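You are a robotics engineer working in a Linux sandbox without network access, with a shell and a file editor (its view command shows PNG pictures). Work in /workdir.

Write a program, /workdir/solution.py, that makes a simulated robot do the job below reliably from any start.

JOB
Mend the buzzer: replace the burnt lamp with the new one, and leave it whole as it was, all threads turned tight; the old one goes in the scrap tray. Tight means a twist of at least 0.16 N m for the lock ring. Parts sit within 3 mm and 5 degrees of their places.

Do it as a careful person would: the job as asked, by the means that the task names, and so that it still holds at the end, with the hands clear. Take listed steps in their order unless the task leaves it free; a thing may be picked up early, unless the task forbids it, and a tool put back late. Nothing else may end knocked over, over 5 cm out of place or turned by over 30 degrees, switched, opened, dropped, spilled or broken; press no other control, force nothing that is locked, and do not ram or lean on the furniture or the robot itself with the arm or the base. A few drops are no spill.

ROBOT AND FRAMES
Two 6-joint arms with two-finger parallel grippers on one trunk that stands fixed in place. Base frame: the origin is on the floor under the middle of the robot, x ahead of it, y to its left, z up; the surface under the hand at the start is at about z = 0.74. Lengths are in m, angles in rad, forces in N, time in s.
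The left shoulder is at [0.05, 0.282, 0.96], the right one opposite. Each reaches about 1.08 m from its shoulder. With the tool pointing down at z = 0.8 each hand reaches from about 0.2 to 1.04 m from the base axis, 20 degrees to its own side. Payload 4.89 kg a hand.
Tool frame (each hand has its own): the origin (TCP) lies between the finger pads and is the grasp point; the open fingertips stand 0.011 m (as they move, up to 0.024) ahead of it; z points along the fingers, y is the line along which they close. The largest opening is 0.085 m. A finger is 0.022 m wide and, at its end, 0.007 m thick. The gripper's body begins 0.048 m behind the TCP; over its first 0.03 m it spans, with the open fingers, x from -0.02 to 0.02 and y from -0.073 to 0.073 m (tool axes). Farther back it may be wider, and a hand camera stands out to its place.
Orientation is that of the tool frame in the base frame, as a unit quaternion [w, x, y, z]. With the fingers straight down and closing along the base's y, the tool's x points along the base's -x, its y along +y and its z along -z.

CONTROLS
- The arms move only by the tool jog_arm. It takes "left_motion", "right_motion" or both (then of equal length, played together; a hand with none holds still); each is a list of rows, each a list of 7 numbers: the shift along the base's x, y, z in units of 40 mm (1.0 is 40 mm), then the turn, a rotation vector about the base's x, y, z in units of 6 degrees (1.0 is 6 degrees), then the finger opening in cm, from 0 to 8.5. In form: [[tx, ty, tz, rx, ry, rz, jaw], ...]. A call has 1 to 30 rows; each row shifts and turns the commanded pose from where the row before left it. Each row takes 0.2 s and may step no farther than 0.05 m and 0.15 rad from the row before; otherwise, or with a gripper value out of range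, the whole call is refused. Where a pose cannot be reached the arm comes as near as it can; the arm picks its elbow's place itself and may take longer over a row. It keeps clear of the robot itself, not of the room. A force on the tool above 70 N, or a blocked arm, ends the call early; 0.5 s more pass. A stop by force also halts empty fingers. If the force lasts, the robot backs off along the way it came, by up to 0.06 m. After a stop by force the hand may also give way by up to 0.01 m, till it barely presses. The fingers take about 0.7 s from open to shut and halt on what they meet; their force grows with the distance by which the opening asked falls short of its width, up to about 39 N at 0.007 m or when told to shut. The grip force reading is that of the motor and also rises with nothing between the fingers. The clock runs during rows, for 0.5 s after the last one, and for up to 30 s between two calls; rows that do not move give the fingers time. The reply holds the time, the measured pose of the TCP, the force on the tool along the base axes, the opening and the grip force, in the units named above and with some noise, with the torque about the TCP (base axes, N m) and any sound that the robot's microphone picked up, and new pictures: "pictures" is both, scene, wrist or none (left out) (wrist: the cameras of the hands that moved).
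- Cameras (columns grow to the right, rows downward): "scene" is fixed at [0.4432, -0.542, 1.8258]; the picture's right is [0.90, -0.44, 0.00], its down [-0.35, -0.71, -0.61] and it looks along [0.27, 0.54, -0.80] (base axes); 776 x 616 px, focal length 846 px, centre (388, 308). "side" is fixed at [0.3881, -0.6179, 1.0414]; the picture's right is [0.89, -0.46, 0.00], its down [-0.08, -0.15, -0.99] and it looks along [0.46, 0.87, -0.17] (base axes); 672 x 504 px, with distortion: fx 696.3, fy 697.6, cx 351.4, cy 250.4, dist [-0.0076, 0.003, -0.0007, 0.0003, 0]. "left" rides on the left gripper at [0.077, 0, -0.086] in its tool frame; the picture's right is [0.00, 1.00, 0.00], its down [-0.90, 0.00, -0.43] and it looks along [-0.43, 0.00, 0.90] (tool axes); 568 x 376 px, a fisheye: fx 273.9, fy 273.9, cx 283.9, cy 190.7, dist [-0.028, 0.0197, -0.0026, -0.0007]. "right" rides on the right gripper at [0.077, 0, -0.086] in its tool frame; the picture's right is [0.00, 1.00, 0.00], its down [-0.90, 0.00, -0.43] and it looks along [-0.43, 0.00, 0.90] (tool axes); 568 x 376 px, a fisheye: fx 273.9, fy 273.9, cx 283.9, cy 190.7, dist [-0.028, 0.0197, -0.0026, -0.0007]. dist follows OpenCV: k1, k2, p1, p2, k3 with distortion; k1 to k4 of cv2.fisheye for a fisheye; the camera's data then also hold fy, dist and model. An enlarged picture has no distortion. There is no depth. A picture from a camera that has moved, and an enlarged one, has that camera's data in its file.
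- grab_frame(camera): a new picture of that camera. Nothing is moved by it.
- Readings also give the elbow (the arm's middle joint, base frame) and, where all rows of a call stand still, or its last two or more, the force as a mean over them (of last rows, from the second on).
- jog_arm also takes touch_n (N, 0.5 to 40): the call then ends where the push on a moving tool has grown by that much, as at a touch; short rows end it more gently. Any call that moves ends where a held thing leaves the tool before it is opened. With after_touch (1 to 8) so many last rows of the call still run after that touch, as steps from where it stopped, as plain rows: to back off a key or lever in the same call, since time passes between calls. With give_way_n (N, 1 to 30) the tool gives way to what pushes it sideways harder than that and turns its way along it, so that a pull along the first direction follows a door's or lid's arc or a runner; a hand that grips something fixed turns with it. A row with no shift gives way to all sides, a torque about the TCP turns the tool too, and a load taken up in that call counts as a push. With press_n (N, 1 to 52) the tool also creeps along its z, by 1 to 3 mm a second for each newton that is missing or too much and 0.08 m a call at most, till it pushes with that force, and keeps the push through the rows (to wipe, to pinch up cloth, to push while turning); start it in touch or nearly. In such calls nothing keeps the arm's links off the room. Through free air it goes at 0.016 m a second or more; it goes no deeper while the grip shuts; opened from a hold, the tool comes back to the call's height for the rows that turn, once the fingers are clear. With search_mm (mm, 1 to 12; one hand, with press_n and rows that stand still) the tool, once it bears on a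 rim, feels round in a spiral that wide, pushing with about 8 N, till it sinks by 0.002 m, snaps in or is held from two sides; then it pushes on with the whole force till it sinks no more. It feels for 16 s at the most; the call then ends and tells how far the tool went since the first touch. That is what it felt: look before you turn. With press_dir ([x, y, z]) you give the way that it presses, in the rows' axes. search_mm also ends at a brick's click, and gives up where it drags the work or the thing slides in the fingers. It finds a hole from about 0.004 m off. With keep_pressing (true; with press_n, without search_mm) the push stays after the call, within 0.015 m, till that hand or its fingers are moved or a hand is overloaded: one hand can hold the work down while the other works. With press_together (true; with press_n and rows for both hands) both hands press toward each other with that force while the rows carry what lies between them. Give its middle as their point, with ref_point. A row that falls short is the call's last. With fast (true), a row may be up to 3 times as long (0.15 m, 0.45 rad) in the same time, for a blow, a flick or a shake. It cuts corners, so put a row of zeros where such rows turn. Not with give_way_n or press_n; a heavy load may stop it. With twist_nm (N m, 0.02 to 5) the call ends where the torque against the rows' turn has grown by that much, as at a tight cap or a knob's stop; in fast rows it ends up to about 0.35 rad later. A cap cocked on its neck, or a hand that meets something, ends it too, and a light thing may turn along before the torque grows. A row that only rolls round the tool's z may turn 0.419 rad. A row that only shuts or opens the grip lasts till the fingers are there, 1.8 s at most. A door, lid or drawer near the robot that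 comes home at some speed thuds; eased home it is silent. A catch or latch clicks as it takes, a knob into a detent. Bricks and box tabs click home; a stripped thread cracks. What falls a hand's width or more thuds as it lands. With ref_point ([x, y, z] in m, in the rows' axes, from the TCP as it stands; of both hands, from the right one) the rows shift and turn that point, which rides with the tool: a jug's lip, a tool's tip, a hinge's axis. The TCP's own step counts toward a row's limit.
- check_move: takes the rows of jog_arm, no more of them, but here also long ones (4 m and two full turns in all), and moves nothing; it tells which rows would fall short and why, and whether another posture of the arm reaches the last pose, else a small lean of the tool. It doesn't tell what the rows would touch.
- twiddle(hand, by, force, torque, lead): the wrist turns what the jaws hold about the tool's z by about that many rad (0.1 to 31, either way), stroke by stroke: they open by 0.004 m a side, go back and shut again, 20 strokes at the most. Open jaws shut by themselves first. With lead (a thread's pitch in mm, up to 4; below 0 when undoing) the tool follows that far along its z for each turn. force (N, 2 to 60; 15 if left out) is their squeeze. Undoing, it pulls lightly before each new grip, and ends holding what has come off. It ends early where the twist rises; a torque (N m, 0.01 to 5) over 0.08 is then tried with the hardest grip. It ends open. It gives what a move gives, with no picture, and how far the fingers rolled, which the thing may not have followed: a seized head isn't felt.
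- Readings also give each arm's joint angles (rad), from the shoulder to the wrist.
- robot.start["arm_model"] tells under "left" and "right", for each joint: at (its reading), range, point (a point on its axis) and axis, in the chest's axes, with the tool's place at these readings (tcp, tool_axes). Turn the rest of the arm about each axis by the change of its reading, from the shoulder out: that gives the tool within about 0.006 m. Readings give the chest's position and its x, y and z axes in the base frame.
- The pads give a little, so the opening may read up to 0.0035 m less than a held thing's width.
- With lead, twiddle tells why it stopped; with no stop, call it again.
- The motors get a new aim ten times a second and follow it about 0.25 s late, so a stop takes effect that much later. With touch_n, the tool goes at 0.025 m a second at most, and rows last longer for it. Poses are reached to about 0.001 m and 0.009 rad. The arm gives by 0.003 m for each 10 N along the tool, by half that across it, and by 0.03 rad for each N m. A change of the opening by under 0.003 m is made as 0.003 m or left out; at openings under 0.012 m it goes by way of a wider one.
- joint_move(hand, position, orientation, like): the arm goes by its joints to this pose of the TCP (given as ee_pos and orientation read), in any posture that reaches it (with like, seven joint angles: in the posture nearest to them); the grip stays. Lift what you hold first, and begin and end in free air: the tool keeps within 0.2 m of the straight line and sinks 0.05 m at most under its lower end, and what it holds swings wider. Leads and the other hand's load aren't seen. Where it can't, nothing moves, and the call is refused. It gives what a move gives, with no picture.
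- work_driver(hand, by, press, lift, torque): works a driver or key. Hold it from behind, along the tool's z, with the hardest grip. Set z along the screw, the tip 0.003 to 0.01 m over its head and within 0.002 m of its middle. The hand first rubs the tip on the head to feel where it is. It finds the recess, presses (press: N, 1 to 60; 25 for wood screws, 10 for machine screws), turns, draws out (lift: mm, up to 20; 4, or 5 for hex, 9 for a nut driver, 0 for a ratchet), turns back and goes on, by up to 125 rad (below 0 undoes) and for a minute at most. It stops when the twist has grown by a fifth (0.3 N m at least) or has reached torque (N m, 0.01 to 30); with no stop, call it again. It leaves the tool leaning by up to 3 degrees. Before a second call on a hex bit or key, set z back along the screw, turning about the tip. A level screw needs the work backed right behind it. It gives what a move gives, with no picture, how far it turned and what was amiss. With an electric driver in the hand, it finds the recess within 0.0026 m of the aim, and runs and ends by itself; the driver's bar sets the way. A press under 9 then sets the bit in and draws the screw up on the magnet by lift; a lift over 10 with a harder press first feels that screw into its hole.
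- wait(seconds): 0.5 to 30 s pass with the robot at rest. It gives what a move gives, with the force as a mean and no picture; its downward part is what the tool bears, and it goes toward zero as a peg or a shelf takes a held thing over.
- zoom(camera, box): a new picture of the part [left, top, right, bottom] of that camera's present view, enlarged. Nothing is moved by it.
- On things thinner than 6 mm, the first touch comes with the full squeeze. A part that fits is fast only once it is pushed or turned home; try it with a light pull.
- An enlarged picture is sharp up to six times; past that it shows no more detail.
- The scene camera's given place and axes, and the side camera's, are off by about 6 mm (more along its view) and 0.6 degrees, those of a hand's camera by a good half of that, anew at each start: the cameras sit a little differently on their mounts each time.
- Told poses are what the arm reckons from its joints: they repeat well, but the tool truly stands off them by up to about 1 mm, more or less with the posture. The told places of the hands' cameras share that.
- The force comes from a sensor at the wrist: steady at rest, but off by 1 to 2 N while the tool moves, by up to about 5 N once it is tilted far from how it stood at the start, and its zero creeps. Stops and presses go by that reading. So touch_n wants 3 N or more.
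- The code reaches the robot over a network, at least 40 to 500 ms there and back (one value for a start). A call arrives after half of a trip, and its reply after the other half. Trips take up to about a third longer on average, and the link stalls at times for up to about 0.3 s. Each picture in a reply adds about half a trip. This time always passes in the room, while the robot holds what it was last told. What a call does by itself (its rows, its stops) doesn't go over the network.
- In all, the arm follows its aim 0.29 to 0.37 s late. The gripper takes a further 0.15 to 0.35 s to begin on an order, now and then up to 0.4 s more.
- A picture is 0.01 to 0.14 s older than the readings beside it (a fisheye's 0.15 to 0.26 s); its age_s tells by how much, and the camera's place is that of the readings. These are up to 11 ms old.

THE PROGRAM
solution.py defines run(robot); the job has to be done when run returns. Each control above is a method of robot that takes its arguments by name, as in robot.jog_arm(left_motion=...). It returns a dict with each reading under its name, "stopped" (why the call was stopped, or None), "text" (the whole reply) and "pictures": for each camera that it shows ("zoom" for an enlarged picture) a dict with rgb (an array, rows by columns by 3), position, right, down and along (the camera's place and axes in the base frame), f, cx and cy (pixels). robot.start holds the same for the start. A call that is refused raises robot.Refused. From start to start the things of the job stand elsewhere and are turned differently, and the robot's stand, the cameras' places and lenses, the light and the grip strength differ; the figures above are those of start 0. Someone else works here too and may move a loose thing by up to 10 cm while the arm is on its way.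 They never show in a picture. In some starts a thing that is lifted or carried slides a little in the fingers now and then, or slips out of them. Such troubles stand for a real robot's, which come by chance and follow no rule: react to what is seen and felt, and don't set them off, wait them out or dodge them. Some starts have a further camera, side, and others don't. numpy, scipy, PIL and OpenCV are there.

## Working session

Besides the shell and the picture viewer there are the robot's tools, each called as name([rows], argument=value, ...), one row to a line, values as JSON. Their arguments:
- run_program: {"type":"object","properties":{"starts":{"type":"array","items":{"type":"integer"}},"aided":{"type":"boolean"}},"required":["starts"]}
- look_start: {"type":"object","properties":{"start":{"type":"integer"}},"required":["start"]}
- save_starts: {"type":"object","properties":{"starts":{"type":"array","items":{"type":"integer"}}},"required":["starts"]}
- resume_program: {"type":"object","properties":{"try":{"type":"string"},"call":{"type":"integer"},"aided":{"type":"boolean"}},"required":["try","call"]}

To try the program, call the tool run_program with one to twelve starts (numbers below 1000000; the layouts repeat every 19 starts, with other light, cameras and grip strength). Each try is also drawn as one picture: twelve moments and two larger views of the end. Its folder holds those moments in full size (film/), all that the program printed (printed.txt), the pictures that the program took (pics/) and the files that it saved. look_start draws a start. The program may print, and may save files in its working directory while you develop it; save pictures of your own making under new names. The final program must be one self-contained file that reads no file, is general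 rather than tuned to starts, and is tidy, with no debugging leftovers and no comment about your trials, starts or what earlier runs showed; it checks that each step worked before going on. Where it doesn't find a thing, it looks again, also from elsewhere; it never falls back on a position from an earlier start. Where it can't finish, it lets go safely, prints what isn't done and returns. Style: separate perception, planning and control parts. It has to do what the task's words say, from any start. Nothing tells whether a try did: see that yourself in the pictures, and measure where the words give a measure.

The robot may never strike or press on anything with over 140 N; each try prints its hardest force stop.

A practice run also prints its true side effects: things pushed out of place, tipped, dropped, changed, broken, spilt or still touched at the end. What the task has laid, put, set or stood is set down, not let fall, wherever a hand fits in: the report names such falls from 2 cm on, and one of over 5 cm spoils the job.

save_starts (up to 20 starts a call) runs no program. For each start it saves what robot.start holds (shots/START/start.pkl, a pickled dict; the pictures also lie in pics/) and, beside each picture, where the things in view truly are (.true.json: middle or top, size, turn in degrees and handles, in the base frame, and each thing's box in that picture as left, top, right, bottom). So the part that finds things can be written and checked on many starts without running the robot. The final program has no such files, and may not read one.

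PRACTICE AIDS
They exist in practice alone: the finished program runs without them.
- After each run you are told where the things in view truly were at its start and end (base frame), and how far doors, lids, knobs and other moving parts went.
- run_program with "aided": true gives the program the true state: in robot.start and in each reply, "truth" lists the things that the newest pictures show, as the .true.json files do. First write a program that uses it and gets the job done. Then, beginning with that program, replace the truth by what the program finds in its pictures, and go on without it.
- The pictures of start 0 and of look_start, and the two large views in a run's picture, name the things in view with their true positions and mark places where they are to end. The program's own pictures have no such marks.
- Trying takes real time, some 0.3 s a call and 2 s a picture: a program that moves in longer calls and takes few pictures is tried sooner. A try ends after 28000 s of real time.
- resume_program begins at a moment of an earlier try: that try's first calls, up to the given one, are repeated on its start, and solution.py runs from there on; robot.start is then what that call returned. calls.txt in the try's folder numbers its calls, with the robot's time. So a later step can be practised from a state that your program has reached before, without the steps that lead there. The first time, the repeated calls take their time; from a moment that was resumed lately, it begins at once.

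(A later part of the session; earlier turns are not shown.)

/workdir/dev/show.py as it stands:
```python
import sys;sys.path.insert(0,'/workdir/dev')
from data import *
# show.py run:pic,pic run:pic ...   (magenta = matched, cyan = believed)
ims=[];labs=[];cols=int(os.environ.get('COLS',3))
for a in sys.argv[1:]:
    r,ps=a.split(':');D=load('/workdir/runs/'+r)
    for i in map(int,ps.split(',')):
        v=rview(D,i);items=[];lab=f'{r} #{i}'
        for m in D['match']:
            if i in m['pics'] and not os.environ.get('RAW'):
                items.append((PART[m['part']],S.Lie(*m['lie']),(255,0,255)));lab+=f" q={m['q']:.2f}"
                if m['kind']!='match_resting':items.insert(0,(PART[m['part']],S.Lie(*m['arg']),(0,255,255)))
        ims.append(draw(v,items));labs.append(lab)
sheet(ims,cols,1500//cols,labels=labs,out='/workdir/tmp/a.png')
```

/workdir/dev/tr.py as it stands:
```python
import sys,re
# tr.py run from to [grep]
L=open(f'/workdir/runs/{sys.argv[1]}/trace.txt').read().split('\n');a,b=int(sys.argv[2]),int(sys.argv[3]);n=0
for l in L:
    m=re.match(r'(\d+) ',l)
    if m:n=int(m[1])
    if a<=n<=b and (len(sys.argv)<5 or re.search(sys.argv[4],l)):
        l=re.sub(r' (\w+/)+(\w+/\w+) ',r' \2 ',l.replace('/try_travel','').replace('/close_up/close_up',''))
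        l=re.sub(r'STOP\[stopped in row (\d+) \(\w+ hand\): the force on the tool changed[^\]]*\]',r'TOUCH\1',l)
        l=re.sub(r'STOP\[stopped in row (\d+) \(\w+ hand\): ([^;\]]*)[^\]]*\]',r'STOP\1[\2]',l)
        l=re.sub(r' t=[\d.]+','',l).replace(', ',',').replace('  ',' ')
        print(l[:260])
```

run_program(starts=[1000,1001,1002,1003,1004,1005,1006,1007,1008,1009,1010,1011], aided=true)

```text
start 1000: the program ran to its end; ended at 1232 s after 582 calls; force stops 0; side effects: none; picture: runs/028_start1000/film.png
truly, at the start (base frame, m): red dome middle [0.785, -0.1, 0.811], turned -90.0 degrees; new lamp middle [0.648, -0.179, 0.747], turned -149.0 degrees; lock ring middle [0.785, -0.1, 0.79], turned -90.0 degrees; buzz scrap top [0.841, 0.065, 0.744], turned -93.0 degrees; lamp holder middle [0.765, -0.3, 0.748], turned -90.0 degrees; scrap tray middle [0.841, 0.065, 0.754], turned -93.0 degrees
truly, at the end (base frame, m): red dome middle [0.785, -0.101, 0.811], turned -46.0 degrees; new lamp middle [0.785, -0.1, 0.804], turned -83.0 degrees; lock ring middle [0.785, -0.1, 0.789], turned -143.0 degrees; burnt lamp middle [0.839, 0.062, 0.752], turned -31.0 degrees; buzz scrap top [0.841, 0.065, 0.744], turned -93.0 degrees; lamp holder middle [0.765, -0.3, 0.748], turned -90.0 degrees; buzzer base middle [0.785, -0.1, 0.768], turned -91.0 degrees
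[188] AWK new lamp ['corner']
[205] AWK -> [0.748, -0.153, 0.785] 90
[282] AWK red dome [96]
[298] AWK -> [0.591, 0.121, 0.763] 96
[338] Setback: the red dome slipped out of the fingers
[413] AWK lock ring [90]
[427] AWK -> [0.521, -0.069, 0.77] 90
[582] The buzzer is mended.
calls 582 pics 96 cpu 95 t 1232.2

start 1001: the program ran to its end; ended at 1043 s after 526 calls; force stops 0; side effects: none; picture: runs/028_start1001/film.png
truly, at the start (base frame, m): red dome middle [0.735, 0.0, 0.811], turned -90.0 degrees; new lamp middle [0.864, -0.057, 0.747], turned 100.0 degrees; lock ring middle [0.735, 0.0, 0.79], turned -90.0 degrees; buzz scrap top [0.757, 0.172, 0.744], turned -102.0 degrees; lamp holder middle [0.715, -0.2, 0.748], turned -90.0 degrees; scrap tray middle [0.757, 0.172, 0.754], turned -102.0 degrees; buzzer base middle [0.735, 0.0, 0.768], turned -90.0 degrees
truly, at the end (base frame, m): red dome middle [0.735, 0.0, 0.811], turned -90.0 degrees; new lamp middle [0.735, 0.0, 0.804], turned -81.0 degrees; lock ring middle [0.735, 0.0, 0.79], turned -24.0 degrees; burnt lamp middle [0.742, 0.174, 0.752], turned -88.0 degrees; buzz scrap top [0.757, 0.171, 0.744], turned -102.0 degrees; lamp holder middle [0.715, -0.2, 0.748], turned -90.0 degrees; scrap tray middle [0.757, 0.171, 0.754], turned -102.0 degrees
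[196] AWK new lamp ['holder']
[212] AWK -> [0.714, -0.2, 0.763] 90
[305] AWK lock ring [90, 180]
[321] AWK -> [0.48, 0.046, 0.77] 90
[360] AWK -> [0.52, -0.04, 0.748] 180
[526] The buzzer is mended.
calls 526 pics 82 cpu 59 t 1043.2

start 1002: the program ran to its end; ended at 1240 s after 585 calls; force stops 0; side effects: none; picture: runs/028_start1002/film.png
truly, at the start (base frame, m): red dome middle [0.735, 0.0, 0.811], turned -90.0 degrees; new lamp middle [0.853, -0.212, 0.747], turned -89.0 degrees; lock ring middle [0.735, 0.0, 0.79], turned -90.0 degrees; buzz scrap top [0.811, 0.243, 0.744], turned -103.0 degrees; lamp holder middle [0.715, -0.2, 0.748], turned -90.0 degrees; buzzer base middle [0.735, 0.0, 0.768], turned -90.0 degrees; scrap tray middle [0.811, 0.243, 0.754], turned -103.0 degrees
truly, at the end (base frame, m): red dome middle [0.735, -0.001, 0.811], turned -36.0 degrees; new lamp middle [0.735, 0.0, 0.804], turned -81.0 degrees; lock ring middle [0.735, 0.0, 0.789], turned -138.0 degrees; burnt lamp middle [0.811, 0.24, 0.752], turned 90.0 degrees; buzz scrap top [0.811, 0.243, 0.744], turned -103.0 degrees; lamp holder middle [0.715, -0.2, 0.748], turned -90.0 degrees; scrap tray middle [0.811, 0.243, 0.754], turned -103.0 degrees
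[189] AWK new lamp ['tray']
[212] Setback: AWK no place
[265] Setback: the new lamp does not go home
[296] Setback: the new lamp does not go home
[327] AWK red dome [96, 180]
[343] AWK -> [0.541, 0.218, 0.763] 96
[384] AWK -> [0.51, 0.111, 0.761] 180
[460] Setback: the lock ring is not where it was
[585] The buzzer is mended.
calls 585 pics 97 cpu 47 t 1240.2

start 1003: the program ran to its end; ended at 976 s after 506 calls; force stops 0; side effects: none; picture: runs/028_start1003/film.png
truly, at the start (base frame, m): red dome middle [0.735, 0.0, 0.811], turned -90.0 degrees; new lamp middle [0.6, -0.201, 0.747], turned 92.0 degrees; lock ring middle [0.735, 0.0, 0.79], turned -90.0 degrees; buzz scrap top [0.729, 0.229, 0.744], turned -113.0 degrees; scrap tray middle [0.729, 0.229, 0.754], turned -113.0 degrees; buzzer base middle [0.735, 0.0, 0.768], turned -90.0 degrees; lamp holder middle [0.715, -0.2, 0.748], turned -90.0 degrees; leaflet middle [1.015, 0.066, 0.873], turned -101.0 degrees
truly, at the end (base frame, m): red dome middle [0.735, -0.002, 0.811], turned -119.0 degrees; new lamp middle [0.735, -0.001, 0.804], turned -90.0 degrees; lock ring middle [0.735, -0.001, 0.789], turned 166.0 degrees; burnt lamp middle [0.73, 0.227, 0.751], turned 90.0 degrees; buzz scrap top [0.729, 0.229, 0.744], turned -113.0 degrees; scrap tray middle [0.729, 0.229, 0.754], turned -113.0 degrees; lamp holder middle [0.715, -0.2, 0.748], turned -90.0 degrees
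[208] AWK burnt lamp ['farcorner']
[224] AWK -> [0.773, 0.051, 0.785] 90
[278] AWK red dome ['corner']
[292] AWK -> [0.697, -0.052, 0.799] 0
[335] AWK lock ring ['askew']
[350] AWK -> [0.736, 0.002, 0.815] 29
[384] Setback: the right hand fell short of its aim
[506] The buzzer is mended.
calls 506 pics 81 cpu 44 t 975.9

start 1004: the program ran to its end; ended at 1111 s after 484 calls; force stops 0; side effects: none; picture: runs/028_start1004/film.png
truly, at the start (base frame, m): red dome middle [0.785, 0.05, 0.811], turned -90.0 degrees; new lamp middle [0.827, -0.25, 0.747], turned 90.0 degrees; lock ring middle [0.785, 0.05, 0.79], turned -90.0 degrees; buzz scrap top [0.807, 0.249, 0.744], turned -105.0 degrees; scrap tray middle [0.807, 0.249, 0.754], turned -105.0 degrees; lamp holder middle [0.765, -0.15, 0.748], turned -90.0 degrees
truly, at the end (base frame, m): red dome middle [0.783, 0.049, 0.811], turned -153.0 degrees; new lamp middle [0.784, 0.049, 0.804], turned -100.0 degrees; lock ring middle [0.784, 0.049, 0.789], turned 93.0 degrees; burnt lamp middle [0.807, 0.249, 0.752], turned -88.0 degrees; buzz scrap top [0.807, 0.249, 0.744], turned -105.0 degrees; scrap tray middle [0.807, 0.249, 0.754], turned -105.0 degrees; lamp holder middle [0.765, -0.15, 0.748], turned -90.0 degrees
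[187] AWK new lamp ['leaflet']
[210] Setback: AWK no place
[281] AWK red dome ['askew']
[296] AWK -> [0.79, 0.058, 0.814] 12
[339] AWK lock ring ['holderedge']
[355] AWK -> [0.729, -0.15, 0.76] 25
[484] The buzzer is mended.
calls 484 pics 73 cpu 47 t 1110.7

start 1005: the program ran to its end; ended at 900 s after 424 calls; force stops 0; side effects: none; picture: runs/028_start1005/film.png
truly, at the start (base frame, m): red dome middle [0.785, -0.05, 0.811], turned -90.0 degrees; new lamp middle [0.826, -0.211, 0.747], turned 147.0 degrees; lock ring middle [0.785, -0.05, 0.79], turned -90.0 degrees; buzz scrap top [0.715, 0.178, 0.744], turned -87.0 degrees; lamp holder middle [0.765, -0.25, 0.748], turned -90.0 degrees; scrap tray middle [0.715, 0.178, 0.754], turned -87.0 degrees; buzzer base middle [0.785, -0.05, 0.768], turned -90.0 degrees
truly, at the end (base frame, m): red dome middle [0.786, -0.05, 0.811], turned -90.0 degrees; new lamp middle [0.785, -0.05, 0.804], turned -82.0 degrees; lock ring middle [0.785, -0.05, 0.789], turned -133.0 degrees; burnt lamp middle [0.734, 0.145, 0.752], turned -7.0 degrees; buzz scrap top [0.716, 0.178, 0.744], turned -87.0 degrees; lamp holder middle [0.765, -0.25, 0.748], turned -90.0 degrees; scrap tray middle [0.716, 0.178, 0.754], turned -87.0 degrees
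[226] AWK burnt lamp ['corner', 'right']
[229] Setback: the burnt lamp is not where it was
[287] AWK lock ring ['corner']
[301] AWK -> [0.747, -0.102, 0.786] 0
[424] The buzzer is mended.
calls 424 pics 66 cpu 41 t 899.9

start 1006: the program ran to its end; ended at 901 s after 429 calls; force stops 0; side effects: none; picture: runs/028_start1006/film.png
truly, at the start (base frame, m): red dome middle [0.735, -0.05, 0.811], turned -90.0 degrees; new lamp middle [0.575, -0.214, 0.747], turned 173.0 degrees; lock ring middle [0.735, -0.05, 0.79], turned -90.0 degrees; buzz scrap top [0.765, 0.156, 0.744], turned -122.0 degrees; lamp holder middle [0.617, -0.243, 0.748], turned -84.0 degrees; scrap tray middle [0.765, 0.156, 0.754], turned -122.0 degrees; buzzer base middle [0.735, -0.05, 0.768], turned -90.0 degrees
truly, at the end (base frame, m): red dome middle [0.736, -0.05, 0.811], turned -115.0 degrees; new lamp middle [0.735, -0.05, 0.804], turned -99.0 degrees; lock ring middle [0.735, -0.05, 0.789], turned -160.0 degrees; burnt lamp middle [0.765, 0.158, 0.752], turned 57.0 degrees; buzz scrap top [0.765, 0.157, 0.744], turned -122.0 degrees; lamp holder middle [0.617, -0.243, 0.748], turned -84.0 degrees; scrap tray middle [0.765, 0.157, 0.754], turned -122.0 degrees; buzzer base middle [0.735, -0.05, 0.768], turned -90.0 degrees
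[226] AWK red dome ['tray']
[242] AWK -> [0.749, 0.131, 0.765] 0
[289] AWK lock ring ['rim']
[305] AWK -> [0.733, 0.086, 0.768] 47
[429] The buzzer is mended.
calls 429 pics 66 cpu 54 t 900.6

start 1007: the program ran to its end; ended at 1176 s after 539 calls; force stops 0; side effects: none; picture: runs/028_start1007/film.png
truly, at the start (base frame, m): red dome middle [0.785, 0.0, 0.811], turned -90.0 degrees; new lamp middle [0.849, -0.123, 0.747], turned -22.0 degrees; lock ring middle [0.785, 0.0, 0.79], turned -90.0 degrees; buzz scrap top [0.75, 0.25, 0.744], turned -101.0 degrees; scrap tray middle [0.75, 0.25, 0.754], turned -101.0 degrees; lamp holder middle [0.765, -0.2, 0.748], turned -90.0 degrees; buzzer base middle [0.785, 0.0, 0.768], turned -90.0 degrees
truly, at the end (base frame, m): red dome middle [0.785, 0.0, 0.811], turned -90.0 degrees; new lamp middle [0.785, 0.0, 0.804], turned -81.0 degrees; lock ring middle [0.785, 0.0, 0.79], turned 85.0 degrees; burnt lamp middle [0.73, 0.246, 0.751], turned 87.0 degrees; buzz scrap top [0.75, 0.25, 0.744], turned -101.0 degrees; scrap tray middle [0.75, 0.25, 0.754], turned -101.0 degrees; lamp holder middle [0.765, -0.2, 0.748], turned -90.0 degrees
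[248] AWK lock ring [90, 180, 'neck']
[264] AWK -> [0.62, 0.013, 0.77] 90
[348] AWK -> [0.611, 0.009, 0.748] 180
[387] AWK -> [0.785, -0.001, 0.801] 180
[539] The buzzer is mended.
calls 539 pics 90 cpu 118 t 1176.0

start 1008: the program ran to its end; ended at 1029 s after 488 calls; force stops 0; side effects: none; picture: runs/028_start1008/film.png
truly, at the start (base frame, m): red dome middle [0.735, -0.05, 0.811], turned -90.0 degrees; new lamp middle [0.842, -0.113, 0.747], turned -164.0 degrees; lock ring middle [0.735, -0.05, 0.79], turned -90.0 degrees; buzz scrap top [0.744, 0.149, 0.744], turned -63.0 degrees; lamp holder middle [0.715, -0.25, 0.748], turned -90.0 degrees; scrap tray middle [0.744, 0.149, 0.754], turned -63.0 degrees; buzzer base middle [0.735, -0.05, 0.768], turned -90.0 degrees
truly, at the end (base frame, m): red dome middle [0.736, -0.05, 0.811], turned 75.0 degrees; new lamp middle [0.735, -0.05, 0.804], turned -81.0 degrees; lock ring middle [0.735, -0.05, 0.789], turned -133.0 degrees; burnt lamp middle [0.731, 0.141, 0.752], turned 120.0 degrees; buzz scrap top [0.744, 0.149, 0.744], turned -63.0 degrees; lamp holder middle [0.715, -0.25, 0.748], turned -90.0 degrees; scrap tray middle [0.744, 0.149, 0.754], turned -63.0 degrees; buzzer base middle [0.735, -0.05, 0.768], turned -90.0 degrees
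[235] AWK red dome [96, 'corner']
[251] AWK -> [0.593, 0.08, 0.763] 96
[294] AWK -> [0.697, -0.116, 0.801] 96
[352] AWK lock ring ['wall']
[366] AWK -> [0.644, -0.04, 0.748] 0
[488] The buzzer is mended.
calls 488 pics 76 cpu 47 t 1028.7

start 1009: the program ran to its end; ended at 1049 s after 427 calls; force stops 0; side effects: none; picture: runs/028_start1009/film.png
truly, at the start (base frame, m): red dome middle [0.735, 0.0, 0.811], turned -90.0 degrees; new lamp middle [0.618, 0.058, 0.747], turned 51.0 degrees; lock ring middle [0.735, 0.0, 0.79], turned -90.0 degrees; buzz scrap top [0.744, 0.198, 0.744], turned -104.0 degrees; lamp holder middle [0.715, -0.2, 0.748], turned -90.0 degrees; scrap tray middle [0.744, 0.198, 0.754], turned -104.0 degrees; buzzer base middle [0.735, 0.0, 0.768], turned -90.0 degrees; leaflet middle [1.007, -0.028, 0.873], turned -75.0 degrees
truly, at the end (base frame, m): red dome middle [0.736, 0.0, 0.811], turned -106.0 degrees; new lamp middle [0.618, 0.058, 0.747], turned 51.0 degrees; lock ring middle [0.735, 0.0, 0.789], turned -84.0 degrees; buzz scrap top [0.744, 0.198, 0.744], turned -104.0 degrees; lamp holder middle [0.715, -0.2, 0.748], turned -90.0 degrees; scrap tray middle [0.744, 0.198, 0.754], turned -104.0 degrees
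[136] Setback: the lock ring slipped out of the fingers
[207] Setback: the lock ring is not to be found
[276] Setback: the lock ring is not to be found
[353] Setback: the buzzer is not where it was
[377] Setback: the buzzer is not where it was
[401] Setback: the buzzer is not where it was
[425] Setback: the buzzer is not where it was
[427] Not done: take the dome off; put the burnt lamp in the tray; put the new lamp in; press the new lamp home; put the dome on; put the lock ring on; turn the lock 
calls 427 pics 100 cpu 247 t 1048.6

start 1010: the program ran to its end; ended at 1114 s after 545 calls; force stops 0; side effects: none; picture: runs/028_start1010/film.png
truly, at the start (base frame, m): red dome middle [0.735, 0.0, 0.811], turned -90.0 degrees; new lamp middle [0.761, -0.264, 0.747], turned 1.0 degrees; lock ring middle [0.735, 0.0, 0.79], turned -90.0 degrees; buzz scrap top [0.625, 0.206, 0.744], turned -70.0 degrees; scrap tray middle [0.625, 0.206, 0.754], turned -70.0 degrees; lamp holder middle [0.715, -0.2, 0.748], turned -90.0 degrees; buzzer base middle [0.735, 0.0, 0.768], turned -90.0 degrees
truly, at the end (base frame, m): red dome middle [0.735, 0.001, 0.811], turned -75.0 degrees; new lamp middle [0.735, 0.001, 0.804], turned -99.0 degrees; lock ring middle [0.735, 0.001, 0.789], turned 124.0 degrees; burnt lamp middle [0.611, 0.2, 0.752], turned 120.0 degrees; buzz scrap top [0.625, 0.206, 0.744], turned -70.0 degrees; scrap tray middle [0.625, 0.206, 0.754], turned -70.0 degrees; lamp holder middle [0.715, -0.2, 0.748], turned -90.0 degrees
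[230] AWK red dome [96, 'wall']
[244] AWK -> [0.592, -0.117, 0.763] 96
[286] AWK -> [0.648, 0.012, 0.763] 96
[327] Setback: the red dome is not where it was
[386] AWK lock ring ['leaflet']
[400] AWK -> [0.842, -0.158, 0.748] 0
[545] The buzzer is mended.
calls 545 pics 87 cpu 53 t 1113.7

start 1011: the program ran to its end; ended at 892 s after 468 calls; force stops 1, the hardest at 70 N; side effects: none; picture: runs/028_start1011/film.png
truly, at the start (base frame, m): red dome middle [0.785, 0.0, 0.811], turned -90.0 degrees; new lamp middle [0.874, -0.011, 0.747], turned 82.0 degrees; lock ring middle [0.785, 0.0, 0.79], turned -90.0 degrees; buzz scrap top [0.829, 0.174, 0.744], turned -96.0 degrees; lamp holder middle [0.765, -0.2, 0.748], turned -90.0 degrees; scrap tray middle [0.829, 0.174, 0.754], turned -96.0 degrees; buzzer base middle [0.785, 0.0, 0.768], turned -90.0 degrees
truly, at the end (base frame, m): red dome middle [0.785, -0.001, 0.811], turned -99.0 degrees; lock ring middle [0.784, -0.001, 0.789], turned 93.0 degrees; burnt lamp middle [0.812, 0.176, 0.752], turned -59.0 degrees; buzz scrap top [0.829, 0.173, 0.744], turned -96.0 degrees; lamp holder middle [0.765, -0.2, 0.748], turned -90.0 degrees; scrap tray middle [0.829, 0.173, 0.754], turned -96.0 degrees
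[187] AWK new lamp ['farcorner']
[213] AWK -> [0.828, 0.052, 0.786] 90
[266] AWK red dome ['holderedge']
[270] Setback: the red dome is not where it was
[315] AWK lock ring ['backwall']
[330] AWK -> [0.875, 0.011, 0.748] 0
[468] The buzzer is mended.
calls 468 pics 72 cpu 41 t 892.3
```

```bash
cd /workdir; python3 dev/tr.py 028_start1009 118 138 | cut -c1-220; python3 dev/tr.py 028_start1009 138 999 'match|fit_base|strays|===' | cut -c1-200
```

```text
118 grip/set_jaw R p=[0.7354,-0.0003,0.8059] yaw=0 lean=0 F=[-1.3,-2.8,0.5] Tz=0.0 w=0.0575 g=43.9
119 take_off_ring/screw R p=[0.7354,-0.0003,0.8067] yaw=135 lean=0 F=[-1.0,-3.3,-1.5] Tz=-0.04 w=0.0575 g=44.1 >> lock ring[0.735,0.0,0.794]y1.0t0
120 take_off_ring/feel R p=[0.7354,-0.0004,0.8067] yaw=135 lean=0 F=[1.4,-0.5,-0.7] Tz=0.02 w=0.0575 g=43.9 TOUCH1
121 grip_ring/set_jaw R p=[0.7349,-0.0002,0.8072] yaw=135 lean=0 F=[0.2,0.1,-0.3] Tz=-0.02 w=0.0747 g=0.1
122 grip_ring/move R p=[0.7358,-0.0004,0.8065] yaw=-0 lean=0 F=[-1.3,0.7,0.2] Tz=-0.01 w=0.0747 g=0.1
123 grip/set_jaw R p=[0.7352,-0.0006,0.8073] yaw=-0 lean=0 F=[1.3,0.5,2.0] Tz=0.02 w=0.0596 g=44.2
124 take_off_ring/screw R p=[0.7354,-0.0004,0.8078] yaw=135 lean=0 F=[1.7,0.5,1.5] Tz=0.0 w=0.0596 g=45.2 >> red dome[0.735,0.001,0.811]y-89.0t0 lock ring[0.735,0.0,0.795]y136.0t0
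125 take_off_ring/feel R p=[0.7354,-0.0004,0.8078] yaw=135 lean=0 F=[2.6,1.4,-0.8] Tz=0.02 w=0.0596 g=44.2 TOUCH4
126 grip_ring/set_jaw R p=[0.735,-0.0004,0.8082] yaw=135 lean=0 F=[-1.1,0.3,-0.3] Tz=-0.02 w=0.0743 g=0.0
127 grip_ring/move R p=[0.7352,-0.0002,0.8063] yaw=0 lean=0 F=[-0.2,0.4,-0.4] Tz=-0.03 w=0.0743 g=0.0
128 grip/set_jaw R p=[0.7357,-0.0006,0.8068] yaw=0 lean=0 F=[1.6,0.6,1.3] Tz=0.0 w=0.0575 g=44.4
129 take_off_ring/screw R p=[0.7354,-0.0004,0.8075] yaw=135 lean=0 F=[-1.0,0.8,2.2] Tz=-0.03 w=0.0575 g=44.4 >> lock ring[0.735,0.0,0.796]y-89.0t0
130 take_off_ring/feel R p=[0.7358,-0.0003,0.814] yaw=135 lean=0 F=[-0.9,0.2,-1.1] Tz=-0.04 w=0.0575 g=44.1 >> red dome[0.735,0.0,0.811]y-89.0t0 lock ring[0.736,0.0,0.802]y-90.0t0
131 back_out/withdraw L p=[0.6927,0.1158,0.8509] yaw=-90 lean=45 F=[-0.5,-0.4,0.7] Tz=0.05 w=0.0 g=32.9 >> lock ring[0.737,-0.001,0.802]y-90.0t0
133 travel/move L p=[0.55,0.3611,1.0211] yaw=0 lean=0 F=[0.1,-0.1,-0.1] Tz=-0.01 w=0.0 g=32.5
135 lay_down/move R p=[0.7136,-0.0075,0.8674] yaw=115 lean=0 F=[0.4,0.1,-0.4] Tz=0.01 w=0.0037 g=0.0 STOP5[the held thing left the tool] >> red dome[0.736,0.0,0.811]y-106.0t0 lock ring[0.735,0.0,0.789]y-84.0t0
136 lay_down/move R p=[0.7138,-0.0076,0.867] yaw=115 lean=0 F=[0.4,0.3,-0.3] Tz=0.01 w=0.0 g=36.5
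=== Setback: the lock ring slipped out of the fingers
137 survey/set_jaw R p=[0.7126,-0.0072,0.8671] yaw=115 lean=0 F=[0.1,0.5,-0.4] Tz=-0.01 w=0.0851 g=0.1
  fit_base [4] [ 0.7356 -0.0004 0.7782] yaw=0.1 misfit=0.15 err=[ 0.6 -0.4]
  strays []
  match_loose lock ring pics[29,30] q=0.21 at [0.7352 0.0002 0.7914] tilt=0 head=0 err=[0.2 0.2 2.4] truetilt=0 (8.4s)
  match_loose lock ring pics[31,32] q=0.15 at [ 0.7054 -0.0035 0.8236] tilt=90 head=-167 err=[-29.6 -3.5 34.6] truetilt=0 (9.3s)
  match_loose lock ring pics[33,34] q=0.19 at [0.6736 0.0397 0.8082] tilt=90 head=-1 err=[-61.4 39.7 19.2] truetilt=0 (8.5s)
  match_loose lock ring pics[35,36] q=0.21 at [ 0.7878 -0.0478 0.8085] tilt=90 head=180 err=[ 52.8 -47.8 19.5] truetilt=0 (9.3s)
  match_loose lock ring pics[37,38] q=0.17 at [0.7356 0.0275 0.8489] tilt=90 head=119 err=[ 0.6 27.5 59.9] truetilt=0 (9.4s)
  match_loose lock ring pics[39,40] q=0.15 at [ 0.7347 -0.2256 0.7835] tilt=90 head=-0 err=[ -0.3 -225.6  -5.5] truetilt=0 (15.1s)
  match_loose lock ring pics[41,42] q=0.20 at [0.7708 0.1657 0.7737] tilt=119 head=166 err=[ 35.8 165.7 -15.3] truetilt=0 (15.3s)
=== Setback: the lock ring is not to be found
  fit_base [4] [ 0.7355 -0.0005 0.7782] yaw=0.0 misfit=0.20 err=[ 0.5 -0.5]
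  strays []
  match_loose lock ring pics[48,49] q=0.27 at [ 0.7358 -0.0002 0.7997] tilt=180 head=-85 err=[ 0.8 -0.2 10.7] truetilt=0 (8.4s)
  match_loose lock ring pics[50,51] q=0.16 at [ 0.7198 -0.0224 0.8491] tilt=90 head=-123 err=[-15.2 -22.4 60.1] truetilt=0 (10.0s)
  match_loose lock ring pics[52,53] q=0.18 at [0.6732 0.0395 0.8095] tilt=90 head=-0 err=[-61.8 39.5 20.5] truetilt=0 (10.0s)
  match_loose lock ring pics[54,55] q=0.22 at [ 0.7874 -0.048  0.8084] tilt=90 head=180 err=[ 52.4 -48.  19.4] truetilt=0 (10.2s)
  match_loose lock ring pics[56,57] q=0.18 at [0.7373 0.0276 0.8491] tilt=90 head=111 err=[ 2.3 27.6 60.1] truetilt=0 (10.3s)
  match_loose lock ring pics[58,59] q=0.23 at [ 0.7332 -0.2251 0.7857] tilt=90 head=-180 err=[ -1.8 -225.1  -3.3] truetilt=0 (15.9s)
  match_loose lock ring pics[60,61] q=0.15 at [0.7395 0.2563 0.7726] tilt=90 head=83 err=[ 4.5 256.3 -16.4] truetilt=0 (15.8s)
=== Setback: the lock ring is not to be found
  fit_base [4] [0.7354 0.0002 0.7782] yaw=0.0 misfit=0.15 err=[0.4 0.2]
  strays []
  match_loose lock ring pics[67,68] q=0.28 at [0.7356 0.0005 0.8007] tilt=180 head=124 err=[ 0.6 0.5 11.7] truetilt=0 (8.7s)
  match_loose lock ring pics[69,70] q=0.15 at [ 0.673 -0.0365 0.8105] tilt=90 head=-0 err=[-62. -36.5 21.5] truetilt=0 (9.1s)
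  match_loose lock ring pics[71,72] q=0.40 at [0.6769 0.038 0.8063] tilt=77 head=-0 err=[-58.1 38.  17.3] truetilt=0 (8.7s)
  match_loose lock ring pics[73,74] q=0.21 at [ 0.7878 -0.0481 0.8091] tilt=90 head=180 err=[ 52.8 -48.1 20.1] truetilt=0 (9.2s)
  match_loose lock ring pics[75,76] q=0.18 at [0.7351 0.0275 0.8484] tilt=90 head=119 err=[ 0.1 27.5 59.4] truetilt=0 (8.2s)
  match_loose lock ring pics[77,78] q=0.23 at [ 0.733 -0.2168 0.7859] tilt=90 head=180 err=[ -2. -216.8  -3.1] truetilt=0 (14.7s)
  match_loose lock ring pics[79,80] q=0.15 at [0.7398 0.2515 0.7716] tilt=90 head=71 err=[ 4.8 251.5 -17.4] truetilt=0 (14.8s)
=== Step: take the dome off
=== Setback: the buzzer is not where it was
  fit_base [3] [0.7356 0.0001 0.7782] yaw=0.0 misfit=0.20 err=[0.6 0.1]
  strays []
=== Step: take the dome off
=== Setback: the buzzer is not where it was
  fit_base [3] [0.7355 0.0003 0.7782] yaw=0.0 misfit=0.07 err=[0.5 0.3]
  strays [(0.952,0.169,3131)]
=== Step: take the dome off
=== Setback: the buzzer is not where it was
  fit_base [3] [ 0.7358 -0.0001 0.7782] yaw=0.0 misfit=0.45 err=[ 0.8 -0.1]
  strays []
=== Step: take the dome off
=== Setback: the buzzer is not where it was
=== Not done: take the dome off; put the burnt lamp in the tray; put the new lamp in; press the new lamp home; put the dome on; put the lock ring on; turn the lock ring tight; check the work and clear
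```

```bash
cd /workdir && grep -n "STOP" runs/028_start1011/trace.txt | grep -v "force on the tool changed" | cut -c1-330; python3 dev/tr.py 028_start1002 250 266 | cut -c1-220;  python3 dev/tr.py 028_start1002 290 327 'press_lamp|match' | cut -c1-220; python3 dev/tr.py 028_start1003 374 385 | cut -c1-220
```

```text
189:212 t=392.8 g/release/set_jaw R p=[0.8274, 0.0515, 0.8007] yaw=0 lean=0 F=[-0.1, -0.6, 0.3] Tz=0.0 w=0.0513 g=0.2 STOP[stopped in row 1 (right hand): the force on the tool passed its limit at 70 N (the reading] >> new lamp[0.825, 0.051, 0.785]y0.0t90
399:428 t=830.0 screw_ring_down/screw R p=[0.7853, -0.0004, 0.8064] yaw=98 lean=0 F=[1.4, -0.8, 0.1] Tz=-0.06 w=0.0597 g=17.9 STOP[stopped in row 6 (right hand): the torque grew by the amount asked; the commanded pose is ]
250 travel/move R p=[0.7354,-0.0168,0.8485] yaw=90 lean=46 F=[0.0,-1.5,-2.0] Tz=0.09 w=0.0148 g=34.5 >> new lamp[0.736,0.001,0.83]y-81.0t0
251 set_on_neck/check_held pic#39
  match_held new lamp pics[39] q=0.74 at [ 0.736 -0.0001 0.8306] tilt=2 head=64 vs believed [ 0.5 -0.8 0.3] 2.5deg err=[-0. -1.1 0.6] truetilt=0 (0.6s)
252 set_on_neck/move R p=[0.7353,-0.0178,0.8475] yaw=90 lean=45 F=[0.1,-1.4,-2.3] Tz=0.09 w=0.0148 g=34.9 >> new lamp[0.735,0.0,0.829]y-81.0t0
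253 lower/feel R p=[0.7351,-0.0172,0.824] yaw=90 lean=45 F=[-0.3,-0.8,-1.0] Tz=0.06 w=0.0148 g=34.6 TOUCH11 >> new lamp[0.735,0.0,0.806]y-81.0t0
254 lower/feel R p=[0.7352,-0.0172,0.824] yaw=90 lean=45 F=[-0.5,-0.9,-1.6] Tz=0.05 w=0.0148 g=34.8
255 release/set_jaw R p=[0.7352,-0.0172,0.8241] yaw=90 lean=45 F=[-0.3,-0.8,-1.8] Tz=0.06 w=0.0299 g=0.2
256 back_out/withdraw R p=[0.7349,-0.0597,0.8819] yaw=90 lean=45 F=[-0.4,-1.1,-2.6] Tz=0.04 w=0.0299 g=0.1
=== Step: press the new lamp home
258 travel/move R p=[0.7351,-0.0002,0.8766] yaw=-0 lean=0 F=[0.1,-0.2,-0.6] Tz=0.0 w=0.0299 g=0.0
259 stand_over_neck/check_base pic#40
  fit_base [4] [ 0.735 -0.0001 0.7781] yaw=0.0 misfit=0.22 err=[ 0. -0.1]
260 stand_over_neck/move R p=[0.735,-0.0004,0.8766] yaw=-0 lean=0 F=[0.0,-0.4,-0.3] Tz=-0.01 w=0.0299 g=0.1
261 press_lamp_home/check_fitted pic#41
  match_near new lamp pics[41] q=0.55 at [0.7354 0.0001 0.8052] tilt=0 head=-28 vs believed [ 0.3 0.2 -0. ] 0.4deg err=[ 0.4 0.1 -0.8] truetilt=0 (0.3s)
262 press_lamp_home/set_jaw R p=[0.735,-0.0003,0.8766] yaw=-0 lean=0 F=[0.1,-0.1,-0.3] Tz=0.0 w=0.0 g=27.7
263 press_lamp_home/feel R p=[0.7353,-0.0005,0.8479] yaw=0 lean=0 F=[-0.9,-0.1,0.7] Tz=0.02 w=0.0 g=28.3 TOUCH12
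264 press_lamp_home/press_down R p=[0.7367,0.0009,0.8467] yaw=0 lean=0 F=[-2.0,-1.8,27.0] Tz=-0.02 w=0.0 g=24.5 >> new lamp[0.736,0.001,0.805]y-81.0t5
265 press_lamp_home/press_down R p=[0.7371,0.0008,0.8466] yaw=0 lean=1 F=[-7.6,-4.5,45.9] Tz=0.04 w=0.0 g=24.9
=== Setback: the new lamp does not go home
266 back_out/withdraw R p=[0.7346,-0.0003,0.8966] yaw=0 lean=0 F=[-0.4,0.0,-0.7] Tz=-0.01 w=0.0 g=28.7 >> new lamp[0.735,0.0,0.806]y-81.0t0
290 stand_over_neck/check_base pic#47
291 stand_over_neck/move R p=[0.7352,-0.0005,0.8772] yaw=-0 lean=0 F=[-0.2,-0.4,-0.6] Tz=0.01 w=0.0299 g=0.1
292 press_lamp_home/check_fitted pic#48
  match_near new lamp pics[48] q=0.57 at [ 0.7353 -0.0002 0.8052] tilt=0 head=-21 vs believed [ 0.2 -0.1 -0. ] 0.3deg err=[ 0.3 -0.2 -0.8] truetilt=0 (0.3s)
293 press_lamp_home/set_jaw R p=[0.7351,-0.0004,0.8764] yaw=-0 lean=0 F=[-0.5,-0.3,-0.7] Tz=0.02 w=0.0 g=26.1
294 press_lamp_home/feel R p=[0.736,-0.0005,0.8478] yaw=-0 lean=0 F=[-0.4,0.2,0.7] Tz=0.01 w=0.0 g=24.8 TOUCH13
295 press_lamp_home/press_down R p=[0.7378,0.0005,0.8467] yaw=-0 lean=0 F=[-3.2,-0.3,28.4] Tz=0.01 w=0.0 g=25.3 >> new lamp[0.736,0.0,0.805]y-81.0t5
296 press_lamp_home/press_down R p=[0.7378,0.0008,0.8466] yaw=-0 lean=1 F=[-7.4,-2.3,45.3] Tz=0.02 w=0.0 g=24.6 >> new lamp[0.736,0.001,0.805]y-81.0t6
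317 travel/move L p=[0.5496,0.3609,1.0199] yaw=-0 lean=0 F=[0.9,0.1,-0.3] Tz=0.0 w=0.0852 g=0.1
318 stand_over_neck/set_jaw R p=[0.5504,-0.36,1.0206] yaw=-0 lean=0 F=[-0.5,-0.2,-0.7] Tz=0.01 w=0.0299 g=0.1
320 travel/move R p=[0.7351,-0.0015,0.8767] yaw=0 lean=0 F=[-0.4,0.0,-0.5] Tz=0.02 w=0.0299 g=0.1
321 stand_over_neck/check_base pic#54
322 stand_over_neck/move R p=[0.7343,-0.0005,0.8774] yaw=-0 lean=0 F=[-0.5,-0.5,-0.6] Tz=0.01 w=0.0299 g=0.0
323 press_lamp_home/check_fitted pic#55
  match_near new lamp pics[55] q=0.54 at [ 0.7354 -0.0001 0.8052] tilt=1 head=-51 vs believed [ 0.3 0. -0. ] 0.7deg err=[ 0.4 -0.1 -0.8] truetilt=0 (0.3s)
324 press_lamp_home/set_jaw R p=[0.7344,-0.0005,0.8774] yaw=-0 lean=0 F=[-0.9,-0.6,-0.4] Tz=0.01 w=0.0 g=27.0
325 press_lamp_home/feel R p=[0.7353,-0.0002,0.8478] yaw=0 lean=0 F=[-0.7,0.2,0.5] Tz=0.02 w=0.0 g=24.7 TOUCH11
326 press_lamp_home/press_down R p=[0.7358,0.0004,0.8463] yaw=0 lean=0 F=[-7.4,-1.7,27.5] Tz=0.02 w=0.0 g=24.9 ['heard: snap'] >> new lamp[0.735,0.0,0.804]y-81.0t2
327 press_lamp_home/withdraw R p=[0.7353,-0.0001,0.8707] yaw=0 lean=0 F=[-0.1,-0.2,-0.4] Tz=-0.01 w=0.0 g=26.9 >> new lamp[0.735,0.0,0.804]y-81.0t0
374 search/look_round pic#64
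376 look_round/move R p=[0.7353,0.0094,0.931] yaw=90 lean=0 F=[-0.6,-0.9,-0.6] Tz=-0.02 w=0.0851 g=0.1
377 search/look_round pic#65
  match_loose lock ring pics[64,65] q=0.48 at [0.7368 0.0017 0.8149] tilt=30 head=66 err=[ 0.8 -0.3 -0.1] truetilt=29 (8.8s)
=== Step: put the lock ring on
378 take/set_jaw R p=[0.7353,0.0094,0.931] yaw=90 lean=0 F=[-0.7,-0.9,-0.7] Tz=-0.02 w=0.0801 g=0.1
380 take/move R p=[0.7388,0.008,0.8788] yaw=67 lean=29 F=[-0.6,0.8,0.3] Tz=0.05 w=0.0801 g=0.1
381 take/check_loose pic#66
  match_near lock ring pics[66] q=0.60 at [0.7366 0.0017 0.8146] tilt=30 head=64 vs believed [-0.3 0. -0.3] 1.0deg err=[ 0.6 -0.3 -0.4] truetilt=29 (0.4s)
382 take/move R p=[0.7379,0.0069,0.8787] yaw=67 lean=29 F=[-0.6,0.7,0.3] Tz=0.06 w=0.0801 g=0.0
383 take/move R p=[0.7379,0.0071,0.8777] yaw=66 lean=29 F=[-0.6,0.1,-0.1] Tz=0.04 w=0.0801 g=0.1
384 take/move R p=[0.7371,0.0067,0.8779] yaw=65 lean=29 F=[-0.8,0.0,-0.4] Tz=0.05 w=0.0801 g=0.0
=== Setback: the right hand fell short of its aim
385 survey/set_jaw R p=[0.7371,0.0067,0.8778] yaw=65 lean=29 F=[-1.0,0.0,-0.5] Tz=0.06 w=0.0851 g=0.1
```

```bash
cd /workdir && sed -i "s/m\['kind'\]!='match_resting'/m['kind'] not in('match_resting','match_loose')/" dev/show.py && python3 dev/show.py 028_start1009:29,30,48,71,72,41
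```

```text
(no output)
```

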